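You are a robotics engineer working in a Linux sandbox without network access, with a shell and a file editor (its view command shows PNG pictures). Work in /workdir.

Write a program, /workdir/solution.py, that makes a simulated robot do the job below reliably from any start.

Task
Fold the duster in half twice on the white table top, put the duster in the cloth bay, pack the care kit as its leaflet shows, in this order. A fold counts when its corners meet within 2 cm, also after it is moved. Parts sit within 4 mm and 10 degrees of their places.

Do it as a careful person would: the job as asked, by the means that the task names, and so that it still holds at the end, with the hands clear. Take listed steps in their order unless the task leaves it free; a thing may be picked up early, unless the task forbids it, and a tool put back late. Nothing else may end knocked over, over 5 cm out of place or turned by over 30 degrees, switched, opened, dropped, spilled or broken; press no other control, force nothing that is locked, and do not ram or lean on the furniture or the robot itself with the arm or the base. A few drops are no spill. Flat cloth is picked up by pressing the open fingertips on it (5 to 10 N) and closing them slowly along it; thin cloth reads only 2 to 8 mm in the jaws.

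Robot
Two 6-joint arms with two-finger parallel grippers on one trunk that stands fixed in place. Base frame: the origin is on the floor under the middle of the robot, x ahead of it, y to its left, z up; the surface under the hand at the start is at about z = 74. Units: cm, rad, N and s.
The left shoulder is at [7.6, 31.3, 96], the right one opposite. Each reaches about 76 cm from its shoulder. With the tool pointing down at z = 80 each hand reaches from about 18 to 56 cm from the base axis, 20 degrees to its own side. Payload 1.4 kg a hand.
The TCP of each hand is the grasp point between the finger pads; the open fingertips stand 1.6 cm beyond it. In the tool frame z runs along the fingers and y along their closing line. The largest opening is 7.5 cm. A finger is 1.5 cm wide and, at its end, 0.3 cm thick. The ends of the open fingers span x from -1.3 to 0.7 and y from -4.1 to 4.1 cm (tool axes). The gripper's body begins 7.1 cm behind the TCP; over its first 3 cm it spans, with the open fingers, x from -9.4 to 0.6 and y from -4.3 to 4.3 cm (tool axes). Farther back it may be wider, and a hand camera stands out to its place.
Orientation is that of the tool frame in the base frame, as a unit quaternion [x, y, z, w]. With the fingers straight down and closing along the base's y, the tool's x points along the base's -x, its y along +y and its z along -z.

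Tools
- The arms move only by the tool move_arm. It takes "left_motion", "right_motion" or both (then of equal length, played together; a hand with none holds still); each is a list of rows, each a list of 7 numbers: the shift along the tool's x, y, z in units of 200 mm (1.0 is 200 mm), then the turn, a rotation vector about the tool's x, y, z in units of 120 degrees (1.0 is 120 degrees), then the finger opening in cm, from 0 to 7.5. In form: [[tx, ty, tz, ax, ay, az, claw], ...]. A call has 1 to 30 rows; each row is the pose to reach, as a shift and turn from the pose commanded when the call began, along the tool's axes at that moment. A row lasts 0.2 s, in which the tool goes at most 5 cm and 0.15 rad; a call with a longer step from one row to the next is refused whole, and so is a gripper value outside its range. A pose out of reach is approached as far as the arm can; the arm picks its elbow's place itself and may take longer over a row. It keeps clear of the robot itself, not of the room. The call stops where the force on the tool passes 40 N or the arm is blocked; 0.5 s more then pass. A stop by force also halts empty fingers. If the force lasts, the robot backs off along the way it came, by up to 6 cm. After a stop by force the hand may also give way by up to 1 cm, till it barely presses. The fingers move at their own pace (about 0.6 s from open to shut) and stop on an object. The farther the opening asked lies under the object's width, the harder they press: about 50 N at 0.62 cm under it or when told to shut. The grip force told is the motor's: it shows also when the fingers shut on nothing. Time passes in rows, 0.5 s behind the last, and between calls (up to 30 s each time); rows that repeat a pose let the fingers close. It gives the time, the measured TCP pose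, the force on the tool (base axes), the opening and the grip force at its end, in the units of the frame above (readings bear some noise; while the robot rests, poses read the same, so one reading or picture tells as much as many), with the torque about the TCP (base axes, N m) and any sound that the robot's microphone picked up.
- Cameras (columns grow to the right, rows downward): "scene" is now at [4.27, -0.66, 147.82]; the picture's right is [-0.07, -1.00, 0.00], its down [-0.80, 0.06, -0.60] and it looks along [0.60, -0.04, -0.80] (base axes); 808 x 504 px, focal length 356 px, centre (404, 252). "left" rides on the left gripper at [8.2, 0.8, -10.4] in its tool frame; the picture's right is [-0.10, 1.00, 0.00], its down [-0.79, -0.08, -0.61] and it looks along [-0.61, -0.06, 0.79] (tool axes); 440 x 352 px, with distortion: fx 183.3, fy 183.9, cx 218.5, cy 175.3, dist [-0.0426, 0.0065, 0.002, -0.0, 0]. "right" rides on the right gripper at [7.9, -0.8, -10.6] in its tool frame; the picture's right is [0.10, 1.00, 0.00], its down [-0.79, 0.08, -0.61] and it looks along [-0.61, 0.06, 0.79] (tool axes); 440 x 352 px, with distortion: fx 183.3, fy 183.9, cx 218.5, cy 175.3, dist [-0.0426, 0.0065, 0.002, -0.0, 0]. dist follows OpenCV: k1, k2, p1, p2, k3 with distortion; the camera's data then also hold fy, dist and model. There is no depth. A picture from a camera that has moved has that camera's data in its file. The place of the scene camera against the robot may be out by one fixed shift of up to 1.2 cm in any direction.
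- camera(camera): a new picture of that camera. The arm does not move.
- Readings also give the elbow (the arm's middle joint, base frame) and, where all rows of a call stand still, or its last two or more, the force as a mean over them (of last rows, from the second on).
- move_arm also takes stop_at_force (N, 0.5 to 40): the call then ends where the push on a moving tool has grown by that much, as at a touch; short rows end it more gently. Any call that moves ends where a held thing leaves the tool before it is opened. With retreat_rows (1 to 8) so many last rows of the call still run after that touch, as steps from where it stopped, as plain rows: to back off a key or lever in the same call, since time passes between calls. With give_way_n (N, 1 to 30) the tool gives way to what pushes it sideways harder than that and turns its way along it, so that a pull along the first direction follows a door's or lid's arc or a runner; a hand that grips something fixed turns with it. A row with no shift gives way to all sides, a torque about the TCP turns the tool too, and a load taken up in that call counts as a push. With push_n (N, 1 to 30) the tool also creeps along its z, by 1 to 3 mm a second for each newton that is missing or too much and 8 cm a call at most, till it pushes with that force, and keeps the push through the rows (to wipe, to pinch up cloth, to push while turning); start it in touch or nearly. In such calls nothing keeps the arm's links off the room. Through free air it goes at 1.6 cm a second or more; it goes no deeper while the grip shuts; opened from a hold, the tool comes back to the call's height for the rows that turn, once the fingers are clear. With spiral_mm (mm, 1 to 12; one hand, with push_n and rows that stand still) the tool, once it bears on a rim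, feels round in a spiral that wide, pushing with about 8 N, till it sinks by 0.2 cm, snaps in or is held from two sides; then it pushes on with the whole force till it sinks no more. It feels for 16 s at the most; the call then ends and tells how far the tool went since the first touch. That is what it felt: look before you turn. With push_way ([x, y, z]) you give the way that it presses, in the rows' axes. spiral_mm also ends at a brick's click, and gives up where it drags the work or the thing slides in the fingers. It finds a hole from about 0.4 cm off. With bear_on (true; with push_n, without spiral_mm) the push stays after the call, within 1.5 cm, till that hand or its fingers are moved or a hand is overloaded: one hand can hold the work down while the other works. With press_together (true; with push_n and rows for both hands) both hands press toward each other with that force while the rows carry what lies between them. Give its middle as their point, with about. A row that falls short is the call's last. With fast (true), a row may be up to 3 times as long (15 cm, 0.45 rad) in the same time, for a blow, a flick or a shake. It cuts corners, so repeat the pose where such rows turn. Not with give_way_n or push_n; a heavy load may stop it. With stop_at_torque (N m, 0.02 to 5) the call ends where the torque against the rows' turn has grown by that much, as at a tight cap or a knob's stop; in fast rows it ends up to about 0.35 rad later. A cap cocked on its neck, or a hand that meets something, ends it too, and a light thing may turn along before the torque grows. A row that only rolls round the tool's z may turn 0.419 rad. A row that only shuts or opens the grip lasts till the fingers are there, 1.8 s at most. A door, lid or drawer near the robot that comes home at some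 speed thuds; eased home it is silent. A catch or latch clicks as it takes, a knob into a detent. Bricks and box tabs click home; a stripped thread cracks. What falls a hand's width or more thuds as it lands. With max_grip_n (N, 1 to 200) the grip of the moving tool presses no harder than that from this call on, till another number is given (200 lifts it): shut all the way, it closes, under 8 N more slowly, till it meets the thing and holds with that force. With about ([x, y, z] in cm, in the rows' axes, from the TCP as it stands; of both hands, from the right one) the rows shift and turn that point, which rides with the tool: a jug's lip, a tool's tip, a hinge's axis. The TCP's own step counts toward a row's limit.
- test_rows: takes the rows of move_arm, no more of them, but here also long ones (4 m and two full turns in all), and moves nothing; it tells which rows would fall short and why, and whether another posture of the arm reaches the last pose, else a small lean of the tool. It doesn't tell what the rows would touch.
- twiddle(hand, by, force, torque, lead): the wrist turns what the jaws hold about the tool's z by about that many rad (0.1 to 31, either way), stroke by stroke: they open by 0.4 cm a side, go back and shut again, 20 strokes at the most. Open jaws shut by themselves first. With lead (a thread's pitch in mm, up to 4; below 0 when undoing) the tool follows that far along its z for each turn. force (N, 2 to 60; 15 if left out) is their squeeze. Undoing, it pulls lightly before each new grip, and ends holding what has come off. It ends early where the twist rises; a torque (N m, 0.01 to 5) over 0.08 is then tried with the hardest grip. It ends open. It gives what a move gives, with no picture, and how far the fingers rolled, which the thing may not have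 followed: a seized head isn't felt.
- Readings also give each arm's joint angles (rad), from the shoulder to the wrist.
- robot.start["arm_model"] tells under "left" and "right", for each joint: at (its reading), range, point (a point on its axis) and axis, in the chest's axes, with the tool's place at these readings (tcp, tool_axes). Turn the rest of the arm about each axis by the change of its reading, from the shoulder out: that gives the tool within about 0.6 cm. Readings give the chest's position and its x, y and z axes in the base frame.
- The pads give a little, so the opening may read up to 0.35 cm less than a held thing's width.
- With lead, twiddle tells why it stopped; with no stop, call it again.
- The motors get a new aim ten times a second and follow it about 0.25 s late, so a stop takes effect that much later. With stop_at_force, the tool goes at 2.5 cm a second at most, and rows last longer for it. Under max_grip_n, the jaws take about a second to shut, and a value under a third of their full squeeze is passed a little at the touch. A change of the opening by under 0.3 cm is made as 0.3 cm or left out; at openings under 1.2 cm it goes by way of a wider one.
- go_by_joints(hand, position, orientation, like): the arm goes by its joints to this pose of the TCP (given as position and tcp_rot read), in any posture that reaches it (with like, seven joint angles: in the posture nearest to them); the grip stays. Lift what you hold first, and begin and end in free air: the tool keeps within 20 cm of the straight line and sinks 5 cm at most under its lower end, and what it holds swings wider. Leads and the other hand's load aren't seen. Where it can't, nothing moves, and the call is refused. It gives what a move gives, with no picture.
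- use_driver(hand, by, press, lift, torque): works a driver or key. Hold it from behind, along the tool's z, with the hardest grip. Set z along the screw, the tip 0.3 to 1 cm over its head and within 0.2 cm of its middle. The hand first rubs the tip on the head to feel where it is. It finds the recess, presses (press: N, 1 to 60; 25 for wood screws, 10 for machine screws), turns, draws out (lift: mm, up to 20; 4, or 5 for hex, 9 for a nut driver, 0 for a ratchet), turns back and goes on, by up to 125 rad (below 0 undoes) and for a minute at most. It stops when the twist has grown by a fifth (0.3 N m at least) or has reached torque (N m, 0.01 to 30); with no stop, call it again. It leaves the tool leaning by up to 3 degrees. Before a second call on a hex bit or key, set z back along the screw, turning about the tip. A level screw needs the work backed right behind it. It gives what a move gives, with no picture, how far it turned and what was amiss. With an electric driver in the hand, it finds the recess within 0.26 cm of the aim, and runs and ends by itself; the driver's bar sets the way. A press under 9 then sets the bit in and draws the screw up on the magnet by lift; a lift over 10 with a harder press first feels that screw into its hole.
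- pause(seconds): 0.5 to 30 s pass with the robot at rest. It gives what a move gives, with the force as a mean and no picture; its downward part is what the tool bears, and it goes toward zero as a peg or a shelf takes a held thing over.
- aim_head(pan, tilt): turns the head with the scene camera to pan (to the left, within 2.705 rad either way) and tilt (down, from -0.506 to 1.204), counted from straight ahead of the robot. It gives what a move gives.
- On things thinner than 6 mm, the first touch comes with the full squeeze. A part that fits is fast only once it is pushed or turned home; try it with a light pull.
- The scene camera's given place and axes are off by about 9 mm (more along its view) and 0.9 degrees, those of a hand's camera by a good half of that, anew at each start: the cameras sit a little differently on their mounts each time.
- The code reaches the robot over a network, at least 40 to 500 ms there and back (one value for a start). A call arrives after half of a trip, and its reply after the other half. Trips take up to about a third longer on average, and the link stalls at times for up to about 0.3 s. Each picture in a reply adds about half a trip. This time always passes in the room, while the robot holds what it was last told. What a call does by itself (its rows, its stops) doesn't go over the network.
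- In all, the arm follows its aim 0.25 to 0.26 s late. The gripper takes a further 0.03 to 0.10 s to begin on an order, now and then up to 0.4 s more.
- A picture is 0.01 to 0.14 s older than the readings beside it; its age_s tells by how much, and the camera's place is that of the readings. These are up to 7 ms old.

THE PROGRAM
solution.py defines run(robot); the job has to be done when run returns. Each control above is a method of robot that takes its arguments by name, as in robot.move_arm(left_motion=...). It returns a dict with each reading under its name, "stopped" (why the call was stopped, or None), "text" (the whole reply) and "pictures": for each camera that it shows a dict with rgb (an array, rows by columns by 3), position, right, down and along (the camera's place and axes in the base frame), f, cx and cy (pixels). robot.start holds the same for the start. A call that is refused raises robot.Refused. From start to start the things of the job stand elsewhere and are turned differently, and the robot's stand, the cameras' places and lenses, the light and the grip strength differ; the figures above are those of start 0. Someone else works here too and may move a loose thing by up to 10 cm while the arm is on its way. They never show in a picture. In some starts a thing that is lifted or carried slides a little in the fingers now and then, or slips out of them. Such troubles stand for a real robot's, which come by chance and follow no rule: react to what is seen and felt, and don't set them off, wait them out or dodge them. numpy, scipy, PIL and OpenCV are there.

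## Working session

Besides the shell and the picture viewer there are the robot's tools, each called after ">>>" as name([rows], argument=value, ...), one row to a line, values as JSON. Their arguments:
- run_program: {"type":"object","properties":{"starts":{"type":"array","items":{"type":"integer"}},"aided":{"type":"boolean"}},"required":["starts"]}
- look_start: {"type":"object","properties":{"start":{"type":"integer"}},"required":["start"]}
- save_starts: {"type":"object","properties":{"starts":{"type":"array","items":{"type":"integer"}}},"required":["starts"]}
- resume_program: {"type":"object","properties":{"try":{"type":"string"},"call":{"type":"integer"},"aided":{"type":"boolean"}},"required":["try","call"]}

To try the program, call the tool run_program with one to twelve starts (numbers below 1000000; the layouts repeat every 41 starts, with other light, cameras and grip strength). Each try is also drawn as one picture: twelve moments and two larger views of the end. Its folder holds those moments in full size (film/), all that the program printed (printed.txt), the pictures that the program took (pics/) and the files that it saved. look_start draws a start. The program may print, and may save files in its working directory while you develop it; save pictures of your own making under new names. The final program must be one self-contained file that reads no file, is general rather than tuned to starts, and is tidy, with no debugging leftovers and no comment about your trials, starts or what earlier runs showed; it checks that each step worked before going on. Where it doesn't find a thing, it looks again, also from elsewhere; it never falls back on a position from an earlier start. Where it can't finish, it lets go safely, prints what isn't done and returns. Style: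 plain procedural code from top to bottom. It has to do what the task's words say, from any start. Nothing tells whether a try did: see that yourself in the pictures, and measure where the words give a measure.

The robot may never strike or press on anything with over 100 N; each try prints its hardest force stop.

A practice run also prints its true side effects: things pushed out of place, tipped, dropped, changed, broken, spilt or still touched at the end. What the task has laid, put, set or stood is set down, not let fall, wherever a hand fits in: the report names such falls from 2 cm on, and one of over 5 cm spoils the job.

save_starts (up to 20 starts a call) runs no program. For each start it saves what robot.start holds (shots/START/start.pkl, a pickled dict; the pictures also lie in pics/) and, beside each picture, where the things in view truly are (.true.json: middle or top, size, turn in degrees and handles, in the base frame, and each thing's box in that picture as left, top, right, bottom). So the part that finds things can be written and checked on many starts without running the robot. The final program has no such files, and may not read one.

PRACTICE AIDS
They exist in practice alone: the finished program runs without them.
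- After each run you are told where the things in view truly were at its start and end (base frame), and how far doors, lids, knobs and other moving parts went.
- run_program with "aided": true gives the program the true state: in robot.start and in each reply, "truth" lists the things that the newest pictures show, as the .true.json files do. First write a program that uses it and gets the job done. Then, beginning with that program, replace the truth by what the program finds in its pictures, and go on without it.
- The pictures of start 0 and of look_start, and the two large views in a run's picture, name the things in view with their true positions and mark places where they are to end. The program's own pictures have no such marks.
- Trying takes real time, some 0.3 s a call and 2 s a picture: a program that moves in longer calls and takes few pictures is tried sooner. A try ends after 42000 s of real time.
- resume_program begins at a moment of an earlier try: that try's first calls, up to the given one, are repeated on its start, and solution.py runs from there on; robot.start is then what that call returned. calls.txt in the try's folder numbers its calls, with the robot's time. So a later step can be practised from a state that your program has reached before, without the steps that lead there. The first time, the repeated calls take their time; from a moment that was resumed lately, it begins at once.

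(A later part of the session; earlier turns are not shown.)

```bash
cd /workdir/dev; grep -n "spreading the duster" e_cloth_v9.py; sed -n '/holding the duster/,$p' e_cloth_v9.py | head -30;  sed -n '/spreading the duster/,/def slip_off/p' e_cloth_v9.py
```

```text
422:# ---------------------------------------------------------------- spreading the duster
# ---------------------------------------------------------------- holding the duster

# A scoop has one fingertip on the table this far outside an edge and the other on the cloth this far inside.
OUTSIDE, DEPTH = 1.2, 4.0
# The hands face each other over the edge that they hold, this far in from the corners of one layer, or of several.
INSET, SAFE_INSET = 1.4, 2.1
# Held by a hem, the duster hangs this long. One layer reads less than TWO_LAYERS between the fingers.
HANGS, TWO_LAYERS = 25.8, 0.26
# Laying an end down, the fingers trail by this angle and stop this far short of its place.
TRAIL, HELD = 0.65, 2.6
# The hands keep an edge taut by drawing this much apart.
TAUT = 0.6


class LostHold(Exception):
    """The duster is not in the fingers as it should be."""


def has_cloth(hand):
    return S["grip"][hand] == 0 and gap(hand) > 0.07


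def tip_of(hand):
    return placed(TIP, S["pose"][hand])


def between_hands():
    return (tip_of("left") - tip_of("right"))[:2]


# ---------------------------------------------------------------- spreading the duster

def hanging_stations(x):
    """Stations that lift the duster from where the hands hold it till it hangs free at x."""
    here = (tip_of("left") + tip_of("right"))[0] / 2 - S["zone"][0]
    return [(0.85 * here + 0.15 * x, 13), (0.4 * here + 0.6 * x, 25), (x, HANGS + 4)]


def lay_out(span, length=None):
    """Lifts the duster by both hands and lays it down going away from the robot, so that its lower end trails.
    If it is not known how it hangs, the hands first draw it taut."""
    first = 21.0 - S["zone"][0] if length else -4.0
    carry_cloth(abreast(hanging_stations(first), span))
    while span - norm(between_hands()) < 1.2 and span < 40 and not length:
        span += 2.5
        carry_cloth(abreast([(first, HANGS + 4)], span))
    if not length:
        span = norm(between_hands())
        length = HANGS - 6 * (span > 31)
    print("taut at", round(norm(between_hands()), 1), gap("left"), gap("right"), tr())  # DEV
    # The lower end first only grazes the table, so that it trails and does not tuck under.
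    carry_cloth(abreast([(first, length + 0.8)] * 4 + [(5, length - 0.9), (9, length - 3), (length + 3, 2.2)], span), 2.0)
    let_go("left", "right")
    S["trailing"] = S["zone"]


def edge_holds(corners, inset, top_only, way=1):
    """The plans for both hands at the corners of an edge that faces the robot (way 1) or away from it."""
    pitch = pitch_for(norm(corners["left"]["tip"] - corners["right"]["tip"]) - 2 * inset)
    return {hand: corner_hold(hand, corner, way * SIDE[hand], pitch, inset, top_only) for hand, corner in corners.items()}


def by_edge(outline, corners):
    """Hangs the duster by the corners of an edge. If that is a whole hem, it is folded in half; else laid out."""
    top_only = openness(outline) < 0.6
    holds = edge_holds(corners, SAFE_INSET if top_only else INSET, top_only)
    if not fit_together(holds):
        return False
    top("edge", pts=[hold["spot"] for hold in holds.values()], outline=outline); print("EDGE", top_only)  # DEV
    if not top_only and norm(corners["left"]["tip"] - corners["right"]["tip"]) > 27.6: mark("edge%d" % _N[0])  # DEV
    seen = [hold["corner"] for hold in take_up(holds).values()]
    length = norm(seen[0]["tip"] - seen[1]["tip"])
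    whole = not top_only and length > CLOTH - 0.6 and not any(corner.get("blunt", True) for corner in seen)
    whole = whole or S.get("lenient") and length > 27.5  # DEV
    span = norm(between_hands())
    print("   edge %.2f span %.2f" % (length, span), whole, gap("left"), gap("right"))  # DEV
    if not (whole and max(map(gap, SIDE)) < TWO_LAYERS and first_fold(span + TAUT)):
        lay_out(span, HANGS - top_only)
    return True


def turn_out(near, far, holds, mirrored):
    """The near hand takes a corner, the other one the edge beside it. They hang the duster and lay it out sideways,
    so that the corner's other edge comes to face the robot."""
    take_up(holds)
    side, span = SIDE[near], np.clip(norm(between_hands()), 17.0, 19.5)
    across, out = heading(-0.44 * side), heading(1.13 * side)
    inner = np.array([max(30.0, S["zone"][0] + 3), max(-10.0, S["table"][1] - 7) if near == "left" else 10.0])
    start, way = (inner - out * 2, out) if mirrored else (inner + out * (HANGS + 3), -out)

    def ways(stations):
        return {near: [holding(near, spot, height, tool(angle_of(across), 0.3)) for spot, height in stations],
                far: [holding(far, spot + span * across, max(height, 3.5), tool(bearing(far, spot + span * across)))
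                      for spot, height in stations]}

    carry_cloth({hand: [raised(S["aim"][hand], 8.0)] for hand in SIDE})
    carry_cloth(ways([(start + 8 * way + [2, 0], HANGS + 6), (start, HANGS + 6)]))
    stations = ((0, HANGS + 1.5), (2, HANGS - 1), (HANGS + 1, 3.5), (HANGS + 4, 0.8))
    carry_cloth(ways([(start + way * gone, height) for gone, height in stations]))
    let_go(*SIDE, wide=5.0)
    S["trailing"] = start


def by_corner(outline, corner, way):
    """Takes a square corner and the straight edge that leaves it this way round."""
    leg = leg_of(outline, corner, way, 0, 26)
    near, far = sorted(SIDE, key=lambda hand: SIDE[hand] * (leg[81] - corner["tip"])[1])
    at_corner = corner_hold(near, corner, way, 0.3, SAFE_INSET, openness(outline) < 0.6)
    for k in (81, 89, 73, 95) if at_corner else ():
        spot = leg[k] + 3.0 * way * left_of(unit(leg[k + 8] - leg[k - 8]))
        holds = {near: at_corner, far: hold_at(far, spot, bearing(far, spot) + np.array([0, 0.5, -0.5, 1, -1]), 0.0)}
        if fit_together(holds):
            top("turn", pts=[hold["spot"] for hold in holds.values()], outline=outline); print("TURN", near, way)  # DEV
            turn_out(near, far, holds, way != SIDE[near])
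            return True
    return False


def end_hold(hand, end, other):
    """The plan for pinching a point that sticks out, facing the other hand."""
    along = other - end["tip"]
    inward = unit(end["inward"] + 0.3 * unit(along))
    return hold_at(hand, end["tip"] + 2.7 * inward, [angle_of(inward + weight * unit(along)) for weight in (0.5, 2, 9)],
                   pitch_for(norm(along) - 4))


def by_ends(outline, left, right):
    """Takes two points that stick out and lays the duster out between them."""
    holds = {"left": end_hold("left", left, right["tip"]), "right": end_hold("right", right, left["tip"])}
    if not fit_together(holds):
        return False
    top("ends", pts=[hold["spot"] for hold in holds.values()], outline=outline); print("ENDS")  # DEV
    take_up(holds)
    lay_out(max(norm(between_hands()) - 1, 15.0))
    return True


def by_point(outline, edge, inward):
    """One hand takes the top layer near the border and draws the duster across the zone. The other one takes the
    corner that trails, and both lay it out."""
    for hand in sorted(SIDE, key=lambda hand: norm(edge - BASE[hand][:2]) + 15 * SIDE[hand] * inward[1]):
        hold = hold_at(hand, edge + 4.2 * inward, angle_of(inward) + np.array([0, 0.5, -0.5, math.pi, 1, -1]), 0.1)
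        if hold:
            break
    else:
        return False
    top("trail", pts=[hold["spot"]], outline=outline); print("TRAIL")  # DEV
    take_up({hand: hold}, 4.6)
    carry_cloth({hand: trailing_way(hand)}, 3.5)
    other, held = other_hand(hand), tip_of(hand)[:2]
    tail = max(corners_of(see_cloth("tail")), key=lambda end: norm(end["tip"] - held), default=None)
    hold = tail and norm(tail["tip"] - held) > 18 and end_hold(other, tail, held)
    if hold and gap(hand) < 0.45:
        take_up({other: hold})
        lay_out(max(norm(between_hands()) - 1, 15.0))
    else:
        let_go(hand)
        S["trailing"] = tail["tip"] if tail else S["zone"]
    return True


def ways_to_spread(outline):
    """What the duster might be taken by: (merit, the step, its arguments)."""
    corners, middle, is_open, found = corners_of(outline), outline.mean(0), openness(outline) > 0.33, []
    for first in corners:
        from_tail, flaw = norm(first["tip"] - S["trailing"]), min(first["flaw"], 1.5)
        found.append((8 + 25 * (not is_open) + 0.5 * norm(first["tip"] - middle) - 0.2 * from_tail - 2 * flaw, by_point,
                      (first["tip"], unit(first["inward"] + unit(middle - first["tip"])))))
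        for way in (1, -1):
            rough = line_of(leg_of(outline, first, way, 1, 21))[2]
            if flaw < 1 and rough < 0.55 and is_open:
                found.append((39 - 8 * flaw - 0.3 * from_tail - 10 * rough, by_corner, (first, way)))
        for second in corners:
            between, along = first["tip"] - second["tip"], (second["index"] - first["index"]) % len(outline) * SPACING
            length, flaws = norm(between), (flaw, min(second["flaw"], 1.5))
            if unit(between)[1] > 0.5 and length > 17:
                found.append((min(length, 28) - 4 * sum(flaws) - 0.3 * (first["tip"] + second["tip"] - 2 * middle)[0],
                              by_ends, (first, second)))
                if max(flaws) < 1.1 and 24.5 < length < CLOTH + 1.2 and 21 < along < length + 1.5 and openness(outline) > 0.45:
                    merit = 65 if length > CLOTH - 1.2 else 40
                    found.append((merit - sum(flaws), by_edge, ({"left": first, "right": second},)))
    for k in range(0, len(outline), 16):
        found.append((0.0, by_point, (outline[k - 4], left_of(unit(outline[k] - outline[k - 8])))))
    return found


def spread_more(outline, chance):
    """Makes the most promising step towards a duster that hangs by one hem; chance varies the choice."""
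    def rank(way):
        return chance * S["dice"].normal() - way[0] + 15 * (way[1] is not by_corner and way[1].__name__ == S["last step"])

    for _, step, arguments in sorted(ways_to_spread(outline), key=rank):
        if step(outline, *arguments):
            S["last step"] = step.__name__
            return
    raise Failed("the duster lies out of reach")


# ---------------------------------------------------------------- folding

# How far short of the far end, and how high, the hands pass as they lay half of the duster down and turn back over it.
FOLDING = [(10.5, 20), (15, 17.3), (18.3, 14.5), (16, 11), (13, 9.2), (9.5, 6.3, 0.3 * TRAIL)]


def end_corners(end, outward, width):
    """By hand, the corners of an end of this width as they should be."""
    along = left_of(outward) * np.sign(outward[0])
    return {hand: {"tip": end + side * width / 2 * along, "inward": unit(-outward - side * along)} for hand, side in SIDE.items()}


def far_corners(end, width, z):
    """By hand, the corners of the end that lies on the table, as the hands' cameras show them."""
    return {hand: corner_in(look(hand), corner, 4.0, z) for hand, corner in end_corners(end, heading(0), width).items()}


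def slip_off(way, *hands):
```

```bash
cd /workdir/dev; sed -n '/^def pinching/,/^def carry_cloth/p' e_cloth_v9.py; sed -n '/^def slip_off/,/^def turn_strip/p' e_cloth_v9.py | head -120
```

```text
def pinching(hand, spot, yaws, pitch):
    """The first pose with both fingertips on spot, closing across one of yaws and clear of everything; or None."""
    things = cloth_obstacles()
    for yaw in yaws:
        for lean in sorted(pitch + np.arange(-0.7, 0.6, 0.1), key=lambda lean: abs(lean - pitch - 0.01)):
            R = tool(yaw, lean)
            pose = (at(spot, TABLE_Z + level_at(spot) + 0.7 * abs(math.sin(lean))) - R @ TIP, R)
            if -0.55 < lean < 0.75 and min(margin(hand, *raised(pose, up)) for up in (0, 5)) > 0.08 and \
                    clearance(placed(hand_points(5.5), raised(pose, 0.3)), things) > 0.6 and has_room(hand, pose):
                return pose
    return None


def hold_at(hand, spot, yaws, pitch, corner=None, inward=(0.0, 0.0)):
    """A plan for a pinch, or None if the hand cannot get there. The hand's camera will aim it by the corner, and the
    finger on the inward side will keep its place."""
    pose = pinching(hand, spot, yaws, pitch)
    return pose and {"pose": pose, "spot": spot, "yaws": np.array(yaws), "pitch": pitch, "corner": corner,
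                     "inward": np.array(inward)}


def corner_hold(hand, corner, way, pitch, inset, top_only):
    """The plan for scooping up the edge that leaves a corner anticlockwise (way 1) or clockwise; or only its top layer."""
    along, inward = (heading(angle_of(corner["inward"]) + turn * way) for turn in (-math.pi / 4, math.pi / 4))
    spot = corner["tip"] + along * inset + inward * (3.1 if top_only else (DEPTH - OUTSIDE) / 2)
    return hold_at(hand, spot, angle_of(along) + np.array([0, 0.25, -0.25]), pitch, corner, inward * (not top_only))


def fit_together(holds):
    """Whether both hands can take their holds, and the poses a little higher, without meeting each other."""
    if not all(holds.values()):
        return False
    poses = {hand: holds[hand]["pose"] for hand in SIDE}
    clouds = [placed(hand_points(5.5), pose) for pose in poses.values()]
    nearer = 0.5 * unit(poses["right"][0] - poses["left"][0]) - [0, 1.2, 0]
    ways = {hand: [(poses[hand][0] + nearer * side * inward + UP * up, poses[hand][1])
                   for inward, up in ((-6, 14), (1, 14), (1, 9), (1, 5), (1, 0.5))] for hand, side in SIDE.items()}
    return cKDTree(clouds[0]).query(clouds[1])[0].min() > 2.5 and accepted(ways)


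def approach(goals):
    """Takes the empty hands over everything to these poses; one after the other if they meet on the way."""
    ways = {hand: way_over(hand, goal) for hand, goal in goals.items()}
    if not travel({hand: way[:1] * (max(map(len, ways.values())) - len(way)) + way for hand, way in ways.items()}):
        withdraw([hand for hand in SIDE if not has_cloth(hand)])
        if not all(go_over(hand, goal) for hand, goal in sorted(goals.items(), key=lambda pair: -pair[1][0][0])):
            raise LostHold


def press(frames, force):
    """Runs the rows with the fingertips pressed on what lies under them."""
    down = np.mean([R.T @ -UP for _, R, _ in frames[0].values()], 0)
    return play(frames, push_n=force, push_way=[float(v) for v in unit(down)])


def give_of(hand, pose):
    """How far a pressed arm gives: outwards, and along its fingers."""
    return 0.018 * (pose[0] - BASE[hand])[:2] + 1.3 * pose[1][:2, 2]


def bear_evenly(poses, opening, force):
    """Presses the open fingertips down at these poses and rolls the hands till both tips bear alike."""
    shifts = {hand: -give_of(hand, pose) for hand, pose in poses.items()}
    turns = {hand: at(0.025 * left_of(heading(bearing(hand, p))), 0) for hand, (p, R) in poses.items()}
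    gains, levers = {hand: 0.02 for hand in poses}, {hand: 0.0 for hand in poses}
    for rows in (7, 3, 3, 3, 3, 3):
        press([{hand: (S["aim"][hand][0] + at(shifts[hand] * share, -0.04 * (k + 1)),
                       rot(turns[hand] * share) @ S["aim"][hand][1], opening) for hand in poses}
               for k, share in enumerate(np.linspace(0, 1, rows) if rows > 3 else np.ones(rows))], force)
        bearing_well = []
        for hand, pose in poses.items():
            axis = unit(np.cross(pose[1][:, 1], UP))
            twist, load = axis @ S["last"][hand + "_wrist_torque"], S["last"][hand + "_ft_force"][2]
            lever = np.clip(100 * twist / max(load, 3.0) / (opening / 2), -1, 1)
            gains[hand] *= 0.55 if lever * levers[hand] < -0.1 else 1.0
            shifts[hand], turns[hand] = 0.5 * (placed(TIP, pose) - tip_of(hand))[:2], gains[hand] * lever * axis
            levers[hand] = lever
            bearing_well.append(abs(lever) < 0.45 and load > 0.7 * force)
            print("   bear", hand, "%.2f" % lever, load, -2 * shifts[hand])  # DEV
        if all(bearing_well):
            break
    for hand, pose in poses.items():
        S["felt table"][hand] = TABLE_Z + np.clip((tip_of(hand) - placed(TIP, pose))[2] - 0.1, -0.7, 0.7)


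def closing(hand, inward, openings):
    """The hand's poses while its fingers close, the one on the inward side keeping its place."""
    p, R = S["aim"][hand]
    inner = R[:, 1] * np.sign(R[:2, 1] @ inward) / 2 * S.get("share", 0)
    return [(p + inner * (openings[0] - now) - UP * 0.04 * (k + 1), R, float(now)) for k, now in enumerate(openings)]


def pinch(holds, opening, force):
    """Pinches up the cloth as planned and lifts it a little."""
    poses = {hand: hold["pose"] for hand, hold in holds.items()}
    if not play(rows_through([{hand: (*raised(pose, up), opening) for hand, pose in poses.items()} for up in (3.0, 1.2, 0.8)], 3.0)):
        raise LostHold
    behind = {hand: np.clip(S["aim"][hand][0] - S["pose"][hand][0], -0.8, 0.8) for hand in poses}
    play([{hand: (p + behind[hand] * [1, 1, 0.5] + UP * 0.5, R, opening) for hand, (p, R) in poses.items()}] * 2)
    bear_evenly(poses, opening, force)
    down = {hand: tip_of(hand) - placed(TIP, pose) for hand, pose in poses.items()}  # DEV
    for _ in range(3):
        opening = min(opening, max(map(gap, poses)))
        openings = [opening] + list(np.arange(opening - 0.4, 0.5, -0.4)) + [0] * 2
        rows = [closing(hand, holds[hand]["inward"], openings) for hand in poses]
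        if press([dict(zip(poses, frame)) for frame in zip(*rows)], force):
            break
    S["grip"].update({hand: 0 for hand in poses})
    got = {hand: tip_of(hand) - placed(TIP, pose) for hand, pose in poses.items()}  # DEV
    play(rows_through([{hand: (*raised(S["aim"][hand], 4.0), 0) for hand in poses}] * 2, 2.0))
    resync(*poses)
    for hand in poses: print("   pinch", hand, placed(TIP, poses[hand])[:2], "down", down[hand], "got", got[hand], "gap", gap(hand), near_corner(tip_of(hand)[:2]))  # DEV


def aimed(hand, hold, layers):
    """The same plan after a look with the hand's camera; None if the duster is no longer there, or its corner is
    not found where several layers are to be taken."""
    view, corner, spot = look(hand), hold["corner"], hold["spot"]
    z = CLOTH_Z + 0.1 * (layers - 1) + level_at(spot)
    seen = corner and corner_in(view, corner, 2.5, z)
    if seen is None:
        pixels = project(view, np.column_stack([grid(spot - 3.5, spot + 3.5, 0.5), np.full(225, z)]))
        covered = sample(np.float32(cloth_mask(view, True)), pixels, 0).sum()
        return hold if covered >= 0.15 * sample(view["free"], pixels, 0).sum() and layers == 1 else None
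    turn = wrap(angle_of(seen["inward"]) - angle_of(corner["inward"]))
    R = rot([0, 0, turn])[:2, :2]
    return hold_at(hand, seen["tip"] + R @ (spot - corner["tip"]), hold["yaws"] + turn, hold["pitch"], seen, R @ hold["inward"])


def hovering(hold):
    """The pose over a hold from which the hand's camera also sees its corner."""
    p, R = hold["pose"]
    return p + at(0.3 * (hold["corner"]["tip"] - hold["spot"]) if hold["corner"] else (0, 0), 5.0), R


def take_up(holds, opening=DEPTH + OUTSIDE, force=6, layers=1):
    """The hands go to their holds and pinch up the duster; one that gets nothing tries again. Gives the holds taken."""
    S["grip"].update({hand: opening for hand in holds})
    approach({hand: hovering(hold) for hand, hold in holds.items()})
    hands = list(holds)
    for _ in range(3):
        holds = dict(holds, **{hand: aimed(hand, holds[hand], layers) for hand in hands})
        if not all(holds.values()):
            break
        pinch({hand: holds[hand] for hand in hands}, opening, force)
        hands = [hand for hand in holds if not has_cloth(hand)]
        if not hands:
            return holds
        opening += 0.6 * (layers == 1)
        play([{hand: (*hovering(holds[hand]), opening) for hand in hands}] * 3)
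    raise LostHold


def carry_cloth(ways, step=3.0):
def slip_off(way, *hands):
    """Lets go of what was laid down going this way: the upper fingers open, then the lower ones slide out."""
    start, frames = {hand: S["aim"][hand] for hand in hands}, []
    steps = [(opening, 0, 0) for opening in (0.7, 1.4, 2.0, 2.0)] + [(2.0, ahead, 0) for ahead in np.arange(0.7, 5.0, 0.7)]
    for opening, ahead, up in steps + [(2.0, 5.3, 1.0), (2.0, 5.3, 3.5)]:
        frames.append({})
        for hand, (p, R) in start.items():
            tip = placed(TIP, (p, R)) + R[:, 1] * np.sign(R[:2, 1] @ -way) * opening / 2 + at(way * ahead, up)
            frames[-1][hand] = (*holding(hand, tip[:2], tip[2] - S["felt table"][hand], R), opening)
    play(frames)


def lay_on(end, ahead, span, height):
    """Lays the end that the hands hold on the far end."""
    carry_cloth(facing(end, ahead, span, [(HELD + 3.5, height + 2.3, TRAIL), (HELD + 0.8, height + 0.5, TRAIL)]
                       + [(HELD, height, TRAIL)] * 2), 1.2)
    for hand in SIDE: watch(hand, "down"); print(S["pose"][hand][1][:, 2], "tip-end", ((tip_of(hand)[:2] - end) @ np.array([ahead, left_of(ahead)]).T), span / 2)  # DEV
    slip_off(ahead, *SIDE)


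def rub(frames, force):
    """Sets the fingers down on the duster, runs the frames with them pressed on it, and lifts them."""
    S["grip"].update({hand: frames[0][hand][2] for hand in SIDE})
    approach({hand: raised(frames[0][hand], 4.0) for hand in SIDE})
    if play(rows_through([{hand: (p + UP * up, R, opening) for hand, (p, R, opening) in frames[0].items()}
                          for up in (1.5, 0.3, 0.3)], 2.0)):
        press([{hand: (p - at(give_of(hand, (p, R)), 0) * min(k / 4, 1), R, opening) for hand, (p, R, opening) in frame.items()}
               for k, frame in enumerate(frames[:1] * 5 + frames + frames[-1:] * 2)], force)
    for hand in SIDE: st(hand, "rubbed"); print("   off", tip_of(hand) - placed(TIP, frames[-1][hand]))  # DEV
    travel({hand: [raised(S["aim"][hand], 3.0)] for hand in SIDE}, 2.0)


def iron(strokes):
    """Strokes the top layer flat. Each hand goes out over a corner, given as its tip, the way out, and where along
    that way the stroke begins and ends; a hand that stays pins the duster down."""
    def touching(hand, tip, outward, first, last, share):
        spot = tip + outward * (first + share * (last - first))
        yaw = bearing(hand, tip) + np.clip(wrap(angle_of(-outward) - bearing(hand, tip)), -1.7, 1.7)
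        return (*holding(hand, spot, 0.6, tool(yaw, 0.62)), 1.2)

    rub([{hand: touching(hand, *stroke, share) for hand, stroke in strokes.items()} for share in np.linspace(0, 1, 20)], 3)
    for hand, (tip, outward, first, last) in strokes.items(): last > 0 and ironed(hand, tip, outward)  # DEV


def first_fold(span):
    """With a hem in the hands: hangs the duster, lays its lower half down towards the robot and the hem on its far
    end. Tells whether that end came to lie flat; if not, the hands still hold the duster."""
    end = np.array([max(42.5, S["zone"][0] + 14.5), S["zone"][1]])
    for _ in range(3):
        carry_cloth(abreast(hanging_stations(end[0] + 8 - S["zone"][0]), span))
        carry_cloth(facing(end, heading(0), span, [(-8, HANGS + 0.8)] * 4 + [(1, HANGS - 0.9), (5, 23)] + FOLDING), 1.5)
        far = far_corners(end, CLOTH, CLOTH_Z)
        between = all(corner and not corner["blunt"] for corner in far.values()) and far["left"]["tip"] - far["right"]["tip"]
        print("FAR", between, norm(between), tr())  # DEV
        if abs(norm(between) - CLOTH - 0.15) < 1.05:
            end, ahead = (far["left"]["tip"] + far["right"]["tip"]) / 2, -left_of(unit(between))
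            lay_on(end, ahead, span, 1.1)
            S["folds"] = 1
            samples1(end, ahead)  # DEV
            iron({hand: (far[hand]["tip"], heading(angle_of(ahead) + 0.92 * side), -6.5, 4) for hand, side in SIDE.items()})
            return True
    return False


def unfold(outline):
    """Takes the top layer of a first fold that has gone wrong and lays the duster out again."""
    middle, angle, length, width = rectangle_of(outline)
    ahead = heading(angle + math.pi / 2)
    holds = edge_holds(end_corners(middle + ahead * width / 2, ahead, length), SAFE_INSET, True, -1)
    print("UNFOLD")  # DEV
    if fit_together(holds):
        take_up(holds)
        lay_out(CLOTH - 4.8, HANGS - 1)


def turn_strip(outline):
```

```bash
cd /workdir/dev; cat s2.py; python3 s2.py '082*' | cut -c1-400
```

```text
"""s2.py run_glob: compact story of each start"""
import sys,glob,re
for d in sorted(glob.glob('/workdir/runs/'+sys.argv[1]),key=lambda d:int(d.split('start')[-1])):
    L=open(d+'/log.txt').read().split('\n'); out=d.split('start')[-1]+':'; D=[0]*6
    for l in L:
        m=re.search(r'top (\d+) loop .*?\]\], ([\d.]+), ([\d.]+)\) area (\d+) \[(.*)\]',l)
        if m: out+=' %s=%d'%(m[1],float(m[2])*100); D=sorted(map(float,m[5].split(',')))
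        m=re.search(r' (APEX|ENDS|TRAIL|EDGE|LOST|REJECTED|FAILED|UNFOLD|FAR)\b',l)
        if m: out+={'APEX':'+A','ENDS':' N','TRAIL':' T','EDGE':' E'+'t'*('True' in l),'UNFOLD':' unf','FAR':' f','LOST':' lost:'+''.join(re.findall(r"'(\w+)'",l)[-2:-1]),'REJECTED':' rej(%.1f %.1f %.1f)'%(D[0],D[1],D[-1]),'FAILED':' FAILED'+l.split('FAILED')[-1]}[m[1]]
        if ' FOLDED' in l: out+=' FOLDED@%d'%float(l.split()[0])+l.split('FOLDED')[1]
        if ' RELEASED' in l: out+=' REL'+l.split('max')[-1]
        if ' TURNED' in l: out+=' TURNED(%.1f %.1f)'%(D[0],D[1])
        if ' PACKET' in l: out+=' PACKET(%.1f)'%D[-1]
        if ' INBAY' in l: out+=' BAY(%.1f)@%d'%(D[-1],float(l.split()[0]))
        if 'PLAY' in l and 'left the tool' not in l and not out.endswith('!'): out+=' '+('arm' if 'other arm' in l else 'body' if 'body' in l else 'force' if 'force' in l else '?')+'!'
    try:
        if 'Traceback' in open(d+'/printed.txt').read(): out+=' CRASH'
    except OSError: pass
    print(out)
1: 8=20 T 11=48 14=72 17=77 E 21=99 E f FOLDED@453 (-0.2 -0.0 1.0) (-0.1 -0.1 0.1) ?! 35=52 36=52 REL 4.1 52=26 PACKET(2.2) 58=27 BAY(2.0)@670 61=27 T 64=50 body! 67=60
2: 9=22 T 12=42 15=61 E 19=98 E f f f 29=87 E 33=99 E f f f 43=88 E f f f FOLDED@571 (-0.6 -1.0 1.8) (0.6 -0.3 0.9) 61=51 62=51 lost: 69=49 REL 5.0 85=25 PACKET(3.8) 91=26 BAY(4.5)@801 94=26 T
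4: 14=21 T 17=47 20=60 E 24=97 E 28=89 E 33=88 E 37=90 E f FOLDED@694 (-0.4 -1.0 0.7) (-0.4 0.1 1.9) 51=51 52=51 REL 3.1 force! 68=25 PACKET(3.1) 74=25 BAY(3.0)@895 77=25 T
6: 8=21 T 11=48 14=66 E 18=94 E f f FOLDED@410 (0.0 -0.1 0.5) (-0.4 0.2 0.6) ?! 34=50 35=48 rej(0.4 0.5 28.4) 38=41 N 40=43 T 43=48 body! 46=93 E 50=85 E 54=88 E f f f
7: 10=21 T 13=60 16=65 E 20=94 E f FOLDED@458 (-0.4 0.4 0.2) (-0.2 -0.3 0.0) ?! 34=49 35=50 REL 3.1 51=27 PACKET(2.6) 57=27 BAY(2.6)@639 60=27 T 63=56 66=51 arm! 69=70 72=83 75=76
9: 14=21 T 17=38 20=28 T 23=54 26=84 N 28=48 31=38 34=75 E 38=95 N 40=85 E 44=89 E f f f
12: 15=23 T 18=37 T 21=43 ?! 24=89 E 28=82 N 30=82 33=72 E 37=65 N 39=85 E 43=86 E f f f
13: 10=22 T 13=55 16=57 E 20=87 E f f f 30=89 N 32=86 E f f f 42=96 E 46=99 E f FOLDED@609 (-5.4 0.7 2.7) (-4.9 1.8 0.3) 60=37 rej(10.0 10.5 37.2) unf lost:unfold 63=37 T 66=35 N 68=50 71=72 T
14: 6=22 T 9=45 12=42 15=56 N 17=73 E 21=89 E f FOLDED@468 (-0.4 0.1 1.2) (-0.3 -0.0 0.9) ?! 35=51 36=47 rej(0.6 0.7 25.1) 39=84 E 43=78 lost:turn_out 48=69 N 50=38 T
15: 12=21 T 15=45 18=60 E f f FOLDED@392 (1.0 -0.6 0.1) (-0.7 0.3 0.4) 34=49 35=50 REL 10.5 51=27 rej(1.8 3.6 10.5) T 54=36 57=31 T 60=48 N 62=39 T 65=39
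16: 14=21 T 17=48 20=71 E 24=92 E 29=97 E f FOLDED@509 (-1.1 -1.6 0.8) (-1.5 -3.5 0.0) 43=57 rej(7.2 15.7 35.6) Et 47=27 T 50=33 T 53=49 56=43 N 58=85 E 62=85 E
17: 8=21 T 11=33 14=62 17=75 20=63 E lost:by_edge 24=63 E 28=83 E f f f 38=96 E 42=98 E f f f 52=98 55=66 E f f f 65=88
```

```bash
cd /workdir/dev; python3 s2.py '163*' | cut -c1-400; cat dbg3.py dbg4.py | cut -c1-220
```

```text
0: 10=23 T ?!+A ?! 20=31 T 25=21 T ?! 33=31 T ?!+A ?! 43=53 T ?!+A ?! 53=59 N 57=39 T ?!+A ?!
1: 10=20 T ?!+A ?! 20=44 T ?!+A ?! 30=69 N ?! 34=64 T ?!+A ?! 44=28 T ?! 52=35 T ?!+A ?!
2: 8=22 T 13=26 T ?! 21=23 T ?!+A ?! 31=55 N ?! 35=68 T ?! lost:lay_out 40=34 T ?!+A ?! 50=73 N ?! 54=81 E f FOLDED@817 (-0.9 -1.3 0.1) (1.3 -2.0 1.2) 73=51 rej(1.6 2.7 29.4) unf ?!
3: 12=23 T ?!+A ?! 22=50 T ?!+A ?! 32=55 T ?!+A ?! 42=79 N ?! 46=55 T ?!+A ?! 56=67 N ?! 60=64 E lost:lay_out
4: 15=21 T ?!+A ?! 25=44 T ?!+A ?! 35=66 N ?! 39=53 T ?!+A ?! 49=70 N ?! 53=51 T ?! 61=40 T ?!+A ?!
5: 12=21 T ?!+A ?! 22=46 T ?!+A ?! 32=71 E f FOLDED@543 (-0.8 -0.1 0.1) (2.0 0.5 0.2) 51=51 rej(0.8 2.0 29.2) unf ?! 56=41 T ?!+A ?! 66=63 N ?! 70=72 T ?!+A ?!
6: 8=21 T ?!+A ?! 18=45 T lost:lay_out 23=37 T ?!+A ?! 33=61 N ?! 37=84 T ?!+A ?! 47=31 T ?! 55=31 T ?!
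8: 16=25 T ?!+A ?! 26=52 T ?!+A ?! 36=77 E f FOLDED@537 (-1.3 0.3 0.7) (-1.4 -0.1 0.1) 54=50 arm! 55=51 TURNED(1.5 1.5) force! REL 13.2 75=26 PACKET(13.2) 82=25 rej(1.4 2.6 13.2) T ?!+A ?! 92=46 T ?! 100=33 T ?!+A ?!
9: 16=21 T ?!+A ?! 26=46 T ?!+A ?! 36=43 T ?!+A ?! 46=74 E f FOLDED@711 (-0.4 1.4 0.2) (-3.2 2.3 0.9) 64=51 rej(1.5 4.0 29.2) unf ?! 69=37 T ?!+A ?! 79=40 T+A ?!
11: 12=22 T ?! 20=27 T ?!+A ?! 30=64 N ?! 34=80 E f FOLDED@598 (5.1 1.0 0.1) (0.0 0.9 1.9) 54=43 rej(2.1 5.2 28.5) unf ?! 59=42 T ?! 67=30 T ?! 75=28 T ?!+A ?!
12: 16=23 T ?!+A ?! 26=37 T ?! 34=62 N ?! 38=63 T ?! 46=31 T ?!+A ?! 56=25 T ?!
13: 12=22 T ?!+A ?! 22=44 T ?!+A ?! 32=55 T ?! 40=37 T ?!+A ?! 50=24 T ?!+A body! 60=55 T ?!+A ?!

def top(tag='',cam=None,outline=None,k=6,c=None,pts=()):
    cam=cam or picture('scene'); _N[0]+=1
    c=c if c is not None else S['zone']+[14,0]
    x1,y1=c[0]+24,c[1]+25
    X,Y=np.meshgrid(x1-np.arange(48*k)/k,y1-np.arange(50*k)/k,indexing='ij')
    im=sample(cam['rgb'],project(cam,np.stack([X,Y,0*X+74.2],-1)))[:,:,::-1].copy()
    px=lambda q:(int((y1-q[1])*k),int((x1-q[0])*k))
    t=S['truth'].get('duster'); off=gauge()
    if t:
        for i,q in enumerate(t['own_corners']):
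            u=px(np.array(q[:2])+off); cv2.putText(im,str(i),(u[0]-4,u[1]+4),0,0.45,(255,0,0),1)
    if outline is not None:
        for q in corners_of(outline):
            if q['flaw']<1.5: cv2.line(im,px(q['tip']-q['inward']*2.5),px(q['tip']-q['inward']*1),(0,160,0) if q['flaw']<1 else (0,0,255),2)
    for q in pts: cv2.drawMarker(im,px(q),(0,160,0),cv2.MARKER_CROSS,9,1)
    cv2.imwrite(f's{_N[0]:03d}_T{tag}.png',im)
    print('top',_N[0],tag,tr(),'area',outline is not None and round(area_of(outline)), dists())
    return cam
def gauge():
    t=S['truth'].get('care kit caddy')
    if t and 'gauge' not in S: S['gauge']=S['caddy'][0][:2]-t['centre'][:2]
    return S.get('gauge',np.zeros(2))
def dists():
    if not tr(): return
    C=np.array(tr()[0]); return [round(norm(C[i]-C[j]),1) for i,j in((0,1),(1,2),(2,3),(3,0),(0,2),(1,3))]
def near_corner(p):
    if not tr(): return
    E=np.array(tr()[0])[:,:2]+gauge()-p; i=int(np.linalg.norm(E,axis=1).argmin()); return i,E[i].round(1)
def resume(robot,run,tag):
    begin(robot); keepers={k:S[k] for k in('robot','last')}
    S.update(pickle.load(open(f'/workdir/runs/{run}/state_{tag}.pkl','rb'))); S.update(keepers); note(robot.start)
def mark(tag):
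    note(S['robot'].pause(seconds=0.5)); dump(tag); print('MARK',tag)
def watch(hand, tag):
    keep(look(hand), hand + '_' + tag.replace(' ', '')); print(tag, tr(), dists(), gap(hand), 'tip', tip_of(hand))
def pairs(ahead):
    if not tr(): return
    C=np.array(tr()[0]); A=np.array([[*ahead,0],[*left_of(ahead),0],[0,0,1]]); m=C.mean(0); m[2]=74
    return 'in frame', ((C-m)@A.T).round(1).tolist()
def variant():
    import os
    for k in range(1000):
        try: os.mkdir(f'/tmp/variant/{k}'); return k
        except FileExistsError: pass
def set_layers(outline):
    if not tr(): return
    C=np.array(tr()[0]); o=np.argsort(C[:,0]); far,near=list(o[2:]),list(o[:2])
    mate={f:next((n for n in near if (n-f)%2),near[0]) for f in far}
    far.sort(key=lambda f:C[f,2]+C[mate[f],2])
    S['layers']=[far[0],far[1],mate[far[1]],mate[far[0]]]
def layers(ahead):
    if not tr() or 'layers' not in S: return
    S['truth']={t['name']:t for t in S['last'].get('truth',[])} if S['last'].get('truth') and 0 else S['truth']
    C=np.array(tr()[0])[S['layers']]; A=np.array([[*ahead,0],[*left_of(ahead),0],[0,0,1]])
    return ' '.join('(%.1f %.1f %.1f)'%tuple(v) for v in ((C-C[0])@A.T)[1:])+' max %.1f'%max(dists())
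def sample_view(view,tag,ahead):
    _N[0]+=1
    pickle.dump(dict(view={k:view.get(k) for k in('pose','f','c','dist','rgb','name','gap','tool')},truth=tr(),gauge=gauge(),
        S={k:v for k,v in S.items() if k in('fix','own gripper','caddy','table','parts','layers','open corner','zone','far','pose','felt table')}),open(f'v{_N[0]:03d}_{tag}.pkl','wb'))
    keep(view,tag); print(tag.upper(),layers(ahead))
def strip_err(ahead):
    if not tr(): return
    C=np.array(tr()[0]); A=np.array([[*ahead,0],[*left_of(ahead),0],[0,0,1]]); Q=(C-C.mean(0))@A.T
    o=np.argsort(-Q[:,1]); out=[]
    for pair in (o[:2],o[2:]):
        b,t=sorted(pair,key=lambda i:C[i,2]); out.append('(%.1f %.1f %.1f)'%tuple(Q[t]-Q[b]))
    return ' '.join(out)
def side_view(hand,corner,ahead,yaw,pitch,tag):
    S['grip'][hand]=OPEN
    R=tool(yaw,pitch); cam=R@np.array([8.0,0,-12.1])
    ok=travel({hand:[holding(hand,corner+heading(yaw)*(1.5),2.6,R)]})
    view=look(hand); S['far']=(corner,ahead); sample_view(view,tag,ahead)
def samples1(end,ahead):
    S.pop('layers',None); S['ahead']=ahead
    watch('left','released'); watch('right','released'); print('FOLDED',strip_err(ahead))
def samples2(end,ahead,width):
    S['ahead']=ahead
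    watch('left','released'); print('RELEASED',layers(ahead))
def ironed(hand,tip,outward):
    play([{hand:(S['aim'][hand][0]-at(outward*3.0,0),S['aim'][hand][1],OPEN)}]*4)
    view=look(hand); S['far']=(tip,outward); sample_view(view,('one' if S['folds']==1 else 'two')+hand,S['ahead'])
    print('IRONED',hand,strip_err(S['ahead']) if S['folds']==1 else layers(S['ahead']), 'moved', near_corner(tip))

def uvz(p):
    O, U = S['frame']
    q = np.atleast_2d(p) - at(O, 74)
    return np.stack([q[:, :2] @ U, q[:, :2] @ -left_of(U), q[:, 2]], 1).round(1).tolist()

def state(tag):
    if not tr(): return
    C = np.array(tr()[0])[S['layers']] + at(gauge(), 0)
    print(tag, uvz(C), 'L', uvz(tip_of('left')), gap('left'), 'max', max(dists()))

def set_layers(U):
    C = np.array(tr()[0]); o = np.argsort(C[:, :2] @ U); far, near = list(o[2:]), list(o[:2])
    mate = {f: next((n for n in near if (n - f) % 2), near[0]) for f in far}
    far.sort(key=lambda f: C[f, 2] + C[mate[f], 2])
    S['layers'] = [far[0], far[1], mate[far[1]], mate[far[0]]]

def samples2(tag, O=None, U=None):
    keep(look('left'), 'f2' + tag)
    if O is not None:
        S['frame'] = (O, U); set_layers(U)
    state(tag.upper())

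def packet_views(outline):
    middle, diagonal = diagonal_of(outline)
    U = heading(S['open corner'] + math.pi / 4); V = -left_of(U); S['far'] = (middle, diagonal, outline)
    S['grip']['left'] = OPEN
    for k, (tag, u, v, z, yaw, pitch) in enumerate((('pktop', 3, 0, 6.5, 0, 0.15), ('pklow', 3.5, 1, 2.8, 0, 0.45), ('pkcorner', 5.4, 5.4, 3, -0.785, 0.15))):
        pose = holding('left', middle + u * U + v * V, z, tool(angle_of(-U) + yaw, pitch))
        if clearance(placed(hand_points(OPEN), pose), obstacles(('duster',))) > 0.5:
            travel({'left': [pose]}) if k else go_over('left', pose)
            sample_view(look('left'), tag, U)
    withdraw(['left'])

def samples1(end, ahead):
    S.pop('layers', None); S['ahead'] = ahead; S['far'] = (end, ahead)
    S['grip'].update(left=OPEN, right=OPEN)
    travel(facing(end, ahead, 25, [(2, 4.0)] * 2))
    for hand in SIDE: sample_view(look(hand), 'one' + hand, ahead)
    print('FOLDED', strip_err(ahead))


def hanging(tag, hands):
    keep(picture('scene'), 'hang' + tag)
    if tr():
        C = np.array(tr()[0]) + at(gauge(), 0)
        print('HANG', tag, len(hands), 'below', (tip_of(list(hands)[0])[2] - C[:, 2]).round(1), dists())

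def patted(tag, corners):
    return
    for hand in corners:
        keep(look(hand), 'pat' + tag + hand)
        print('   pat', tag, hand, tip_of(hand) - at(corners[hand]['tip'], 74), S['last'][hand + '_ft_force'],
              tr() and [(np.array(c) + at(gauge() - corners[hand]['tip'], -74)).round(1).tolist() for c in tr()[0] if norm(c[:2] - corners[hand]['tip']) < 9])

def samples3(tag):
    for hand in SIDE: keep(look(hand), 'sq' + tag + hand)
    print('SQ', tag, layers(heading(0)), gap('left'), gap('right'), tip_of('left'), tip_of('right'), tr() and tr()[0][S['layers'][0]])

def tent(tag, ahead):
    sample_view(look('left'), 'tent' + tag, ahead) if tag == 'raised' else keep(look('left'), 'tent' + tag)
    if tag in ('raised', 'up'): keep(look('right'), 'tentR' + tag)
    if tr():
        A = np.array([[*ahead, 0], [*-left_of(ahead), 0], [0, 0, 1]]); O = at(tip_of('left')[:2], 74)
        C = np.array(tr()[0])[S['layers']] + at(gauge(), 0)
        print('TENT', tag, 'top/bottom', ((C[2:] - O) @ A.T).round(1).tolist(), 'tipz %.2f' % (tip_of('left')[2] - 74), 'K', ((tip_of('right') - O) @ A.T).round(1), 'F', S['last']['left_ft_force'][2], gap('left'), gap('r

def near_corner3(p):
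    if not tr(): return
    E = np.array(tr()[0]) + at(gauge(), 0) - p; i = int(np.linalg.norm(E, axis=1).argmin()); return i, E[i].round(1).tolist()
```

```bash
cd /workdir/dev; cat sel.py; W=1900 python3 sel.py 'Tloop' 170 '082_start2' '082_start4' '082_start9' '082_start12' '082_start13' '082_start17' '082_start6'
```

```text
"""sel.py regex size run_dir...: montage of the debug pictures whose names match; one row per run."""
import sys,glob,cv2,numpy as np,os,re
rx,H=re.compile(sys.argv[1]),int(sys.argv[2]); rows=[]
for a in sys.argv[3:]:
    d,*r=a.split(':'); lo,hi=map(int,r) if r else (0,999)
    for dd in sorted(glob.glob('/workdir/runs/'+d)):
        cur=[]
        for f in sorted(glob.glob(dd+'/s[0-9]*.png')):
            b=os.path.basename(f)
            if not (lo<=int(b[1:4])<=hi and rx.search(b)): continue
            im=cv2.imread(f)
            if im.shape[:2]==(352,440) and not os.environ.get('FULL'): im=im[70:330,80:360]
            im=cv2.resize(im,(im.shape[1]*H//im.shape[0],H),interpolation=cv2.INTER_AREA)
            cv2.putText(im,('' if cur else dd.split('start')[-1]+': ')+b[1:-4].lstrip('0'),(2,12),0,0.42,(0,0,255),1)
            if cur and sum(c.shape[1] for c in cur)+im.shape[1]>int(os.environ.get('W',2000)): rows.append(np.hstack(cur)); cur=[]
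            cur.append(im)
        if cur: rows.append(np.hstack(cur))
W=max(r.shape[1] for r in rows)
cv2.imwrite('/tmp/m.png',np.vstack([np.pad(r,((0,0),(0,W-r.shape[1]),(0,0))) for r in rows]))
```

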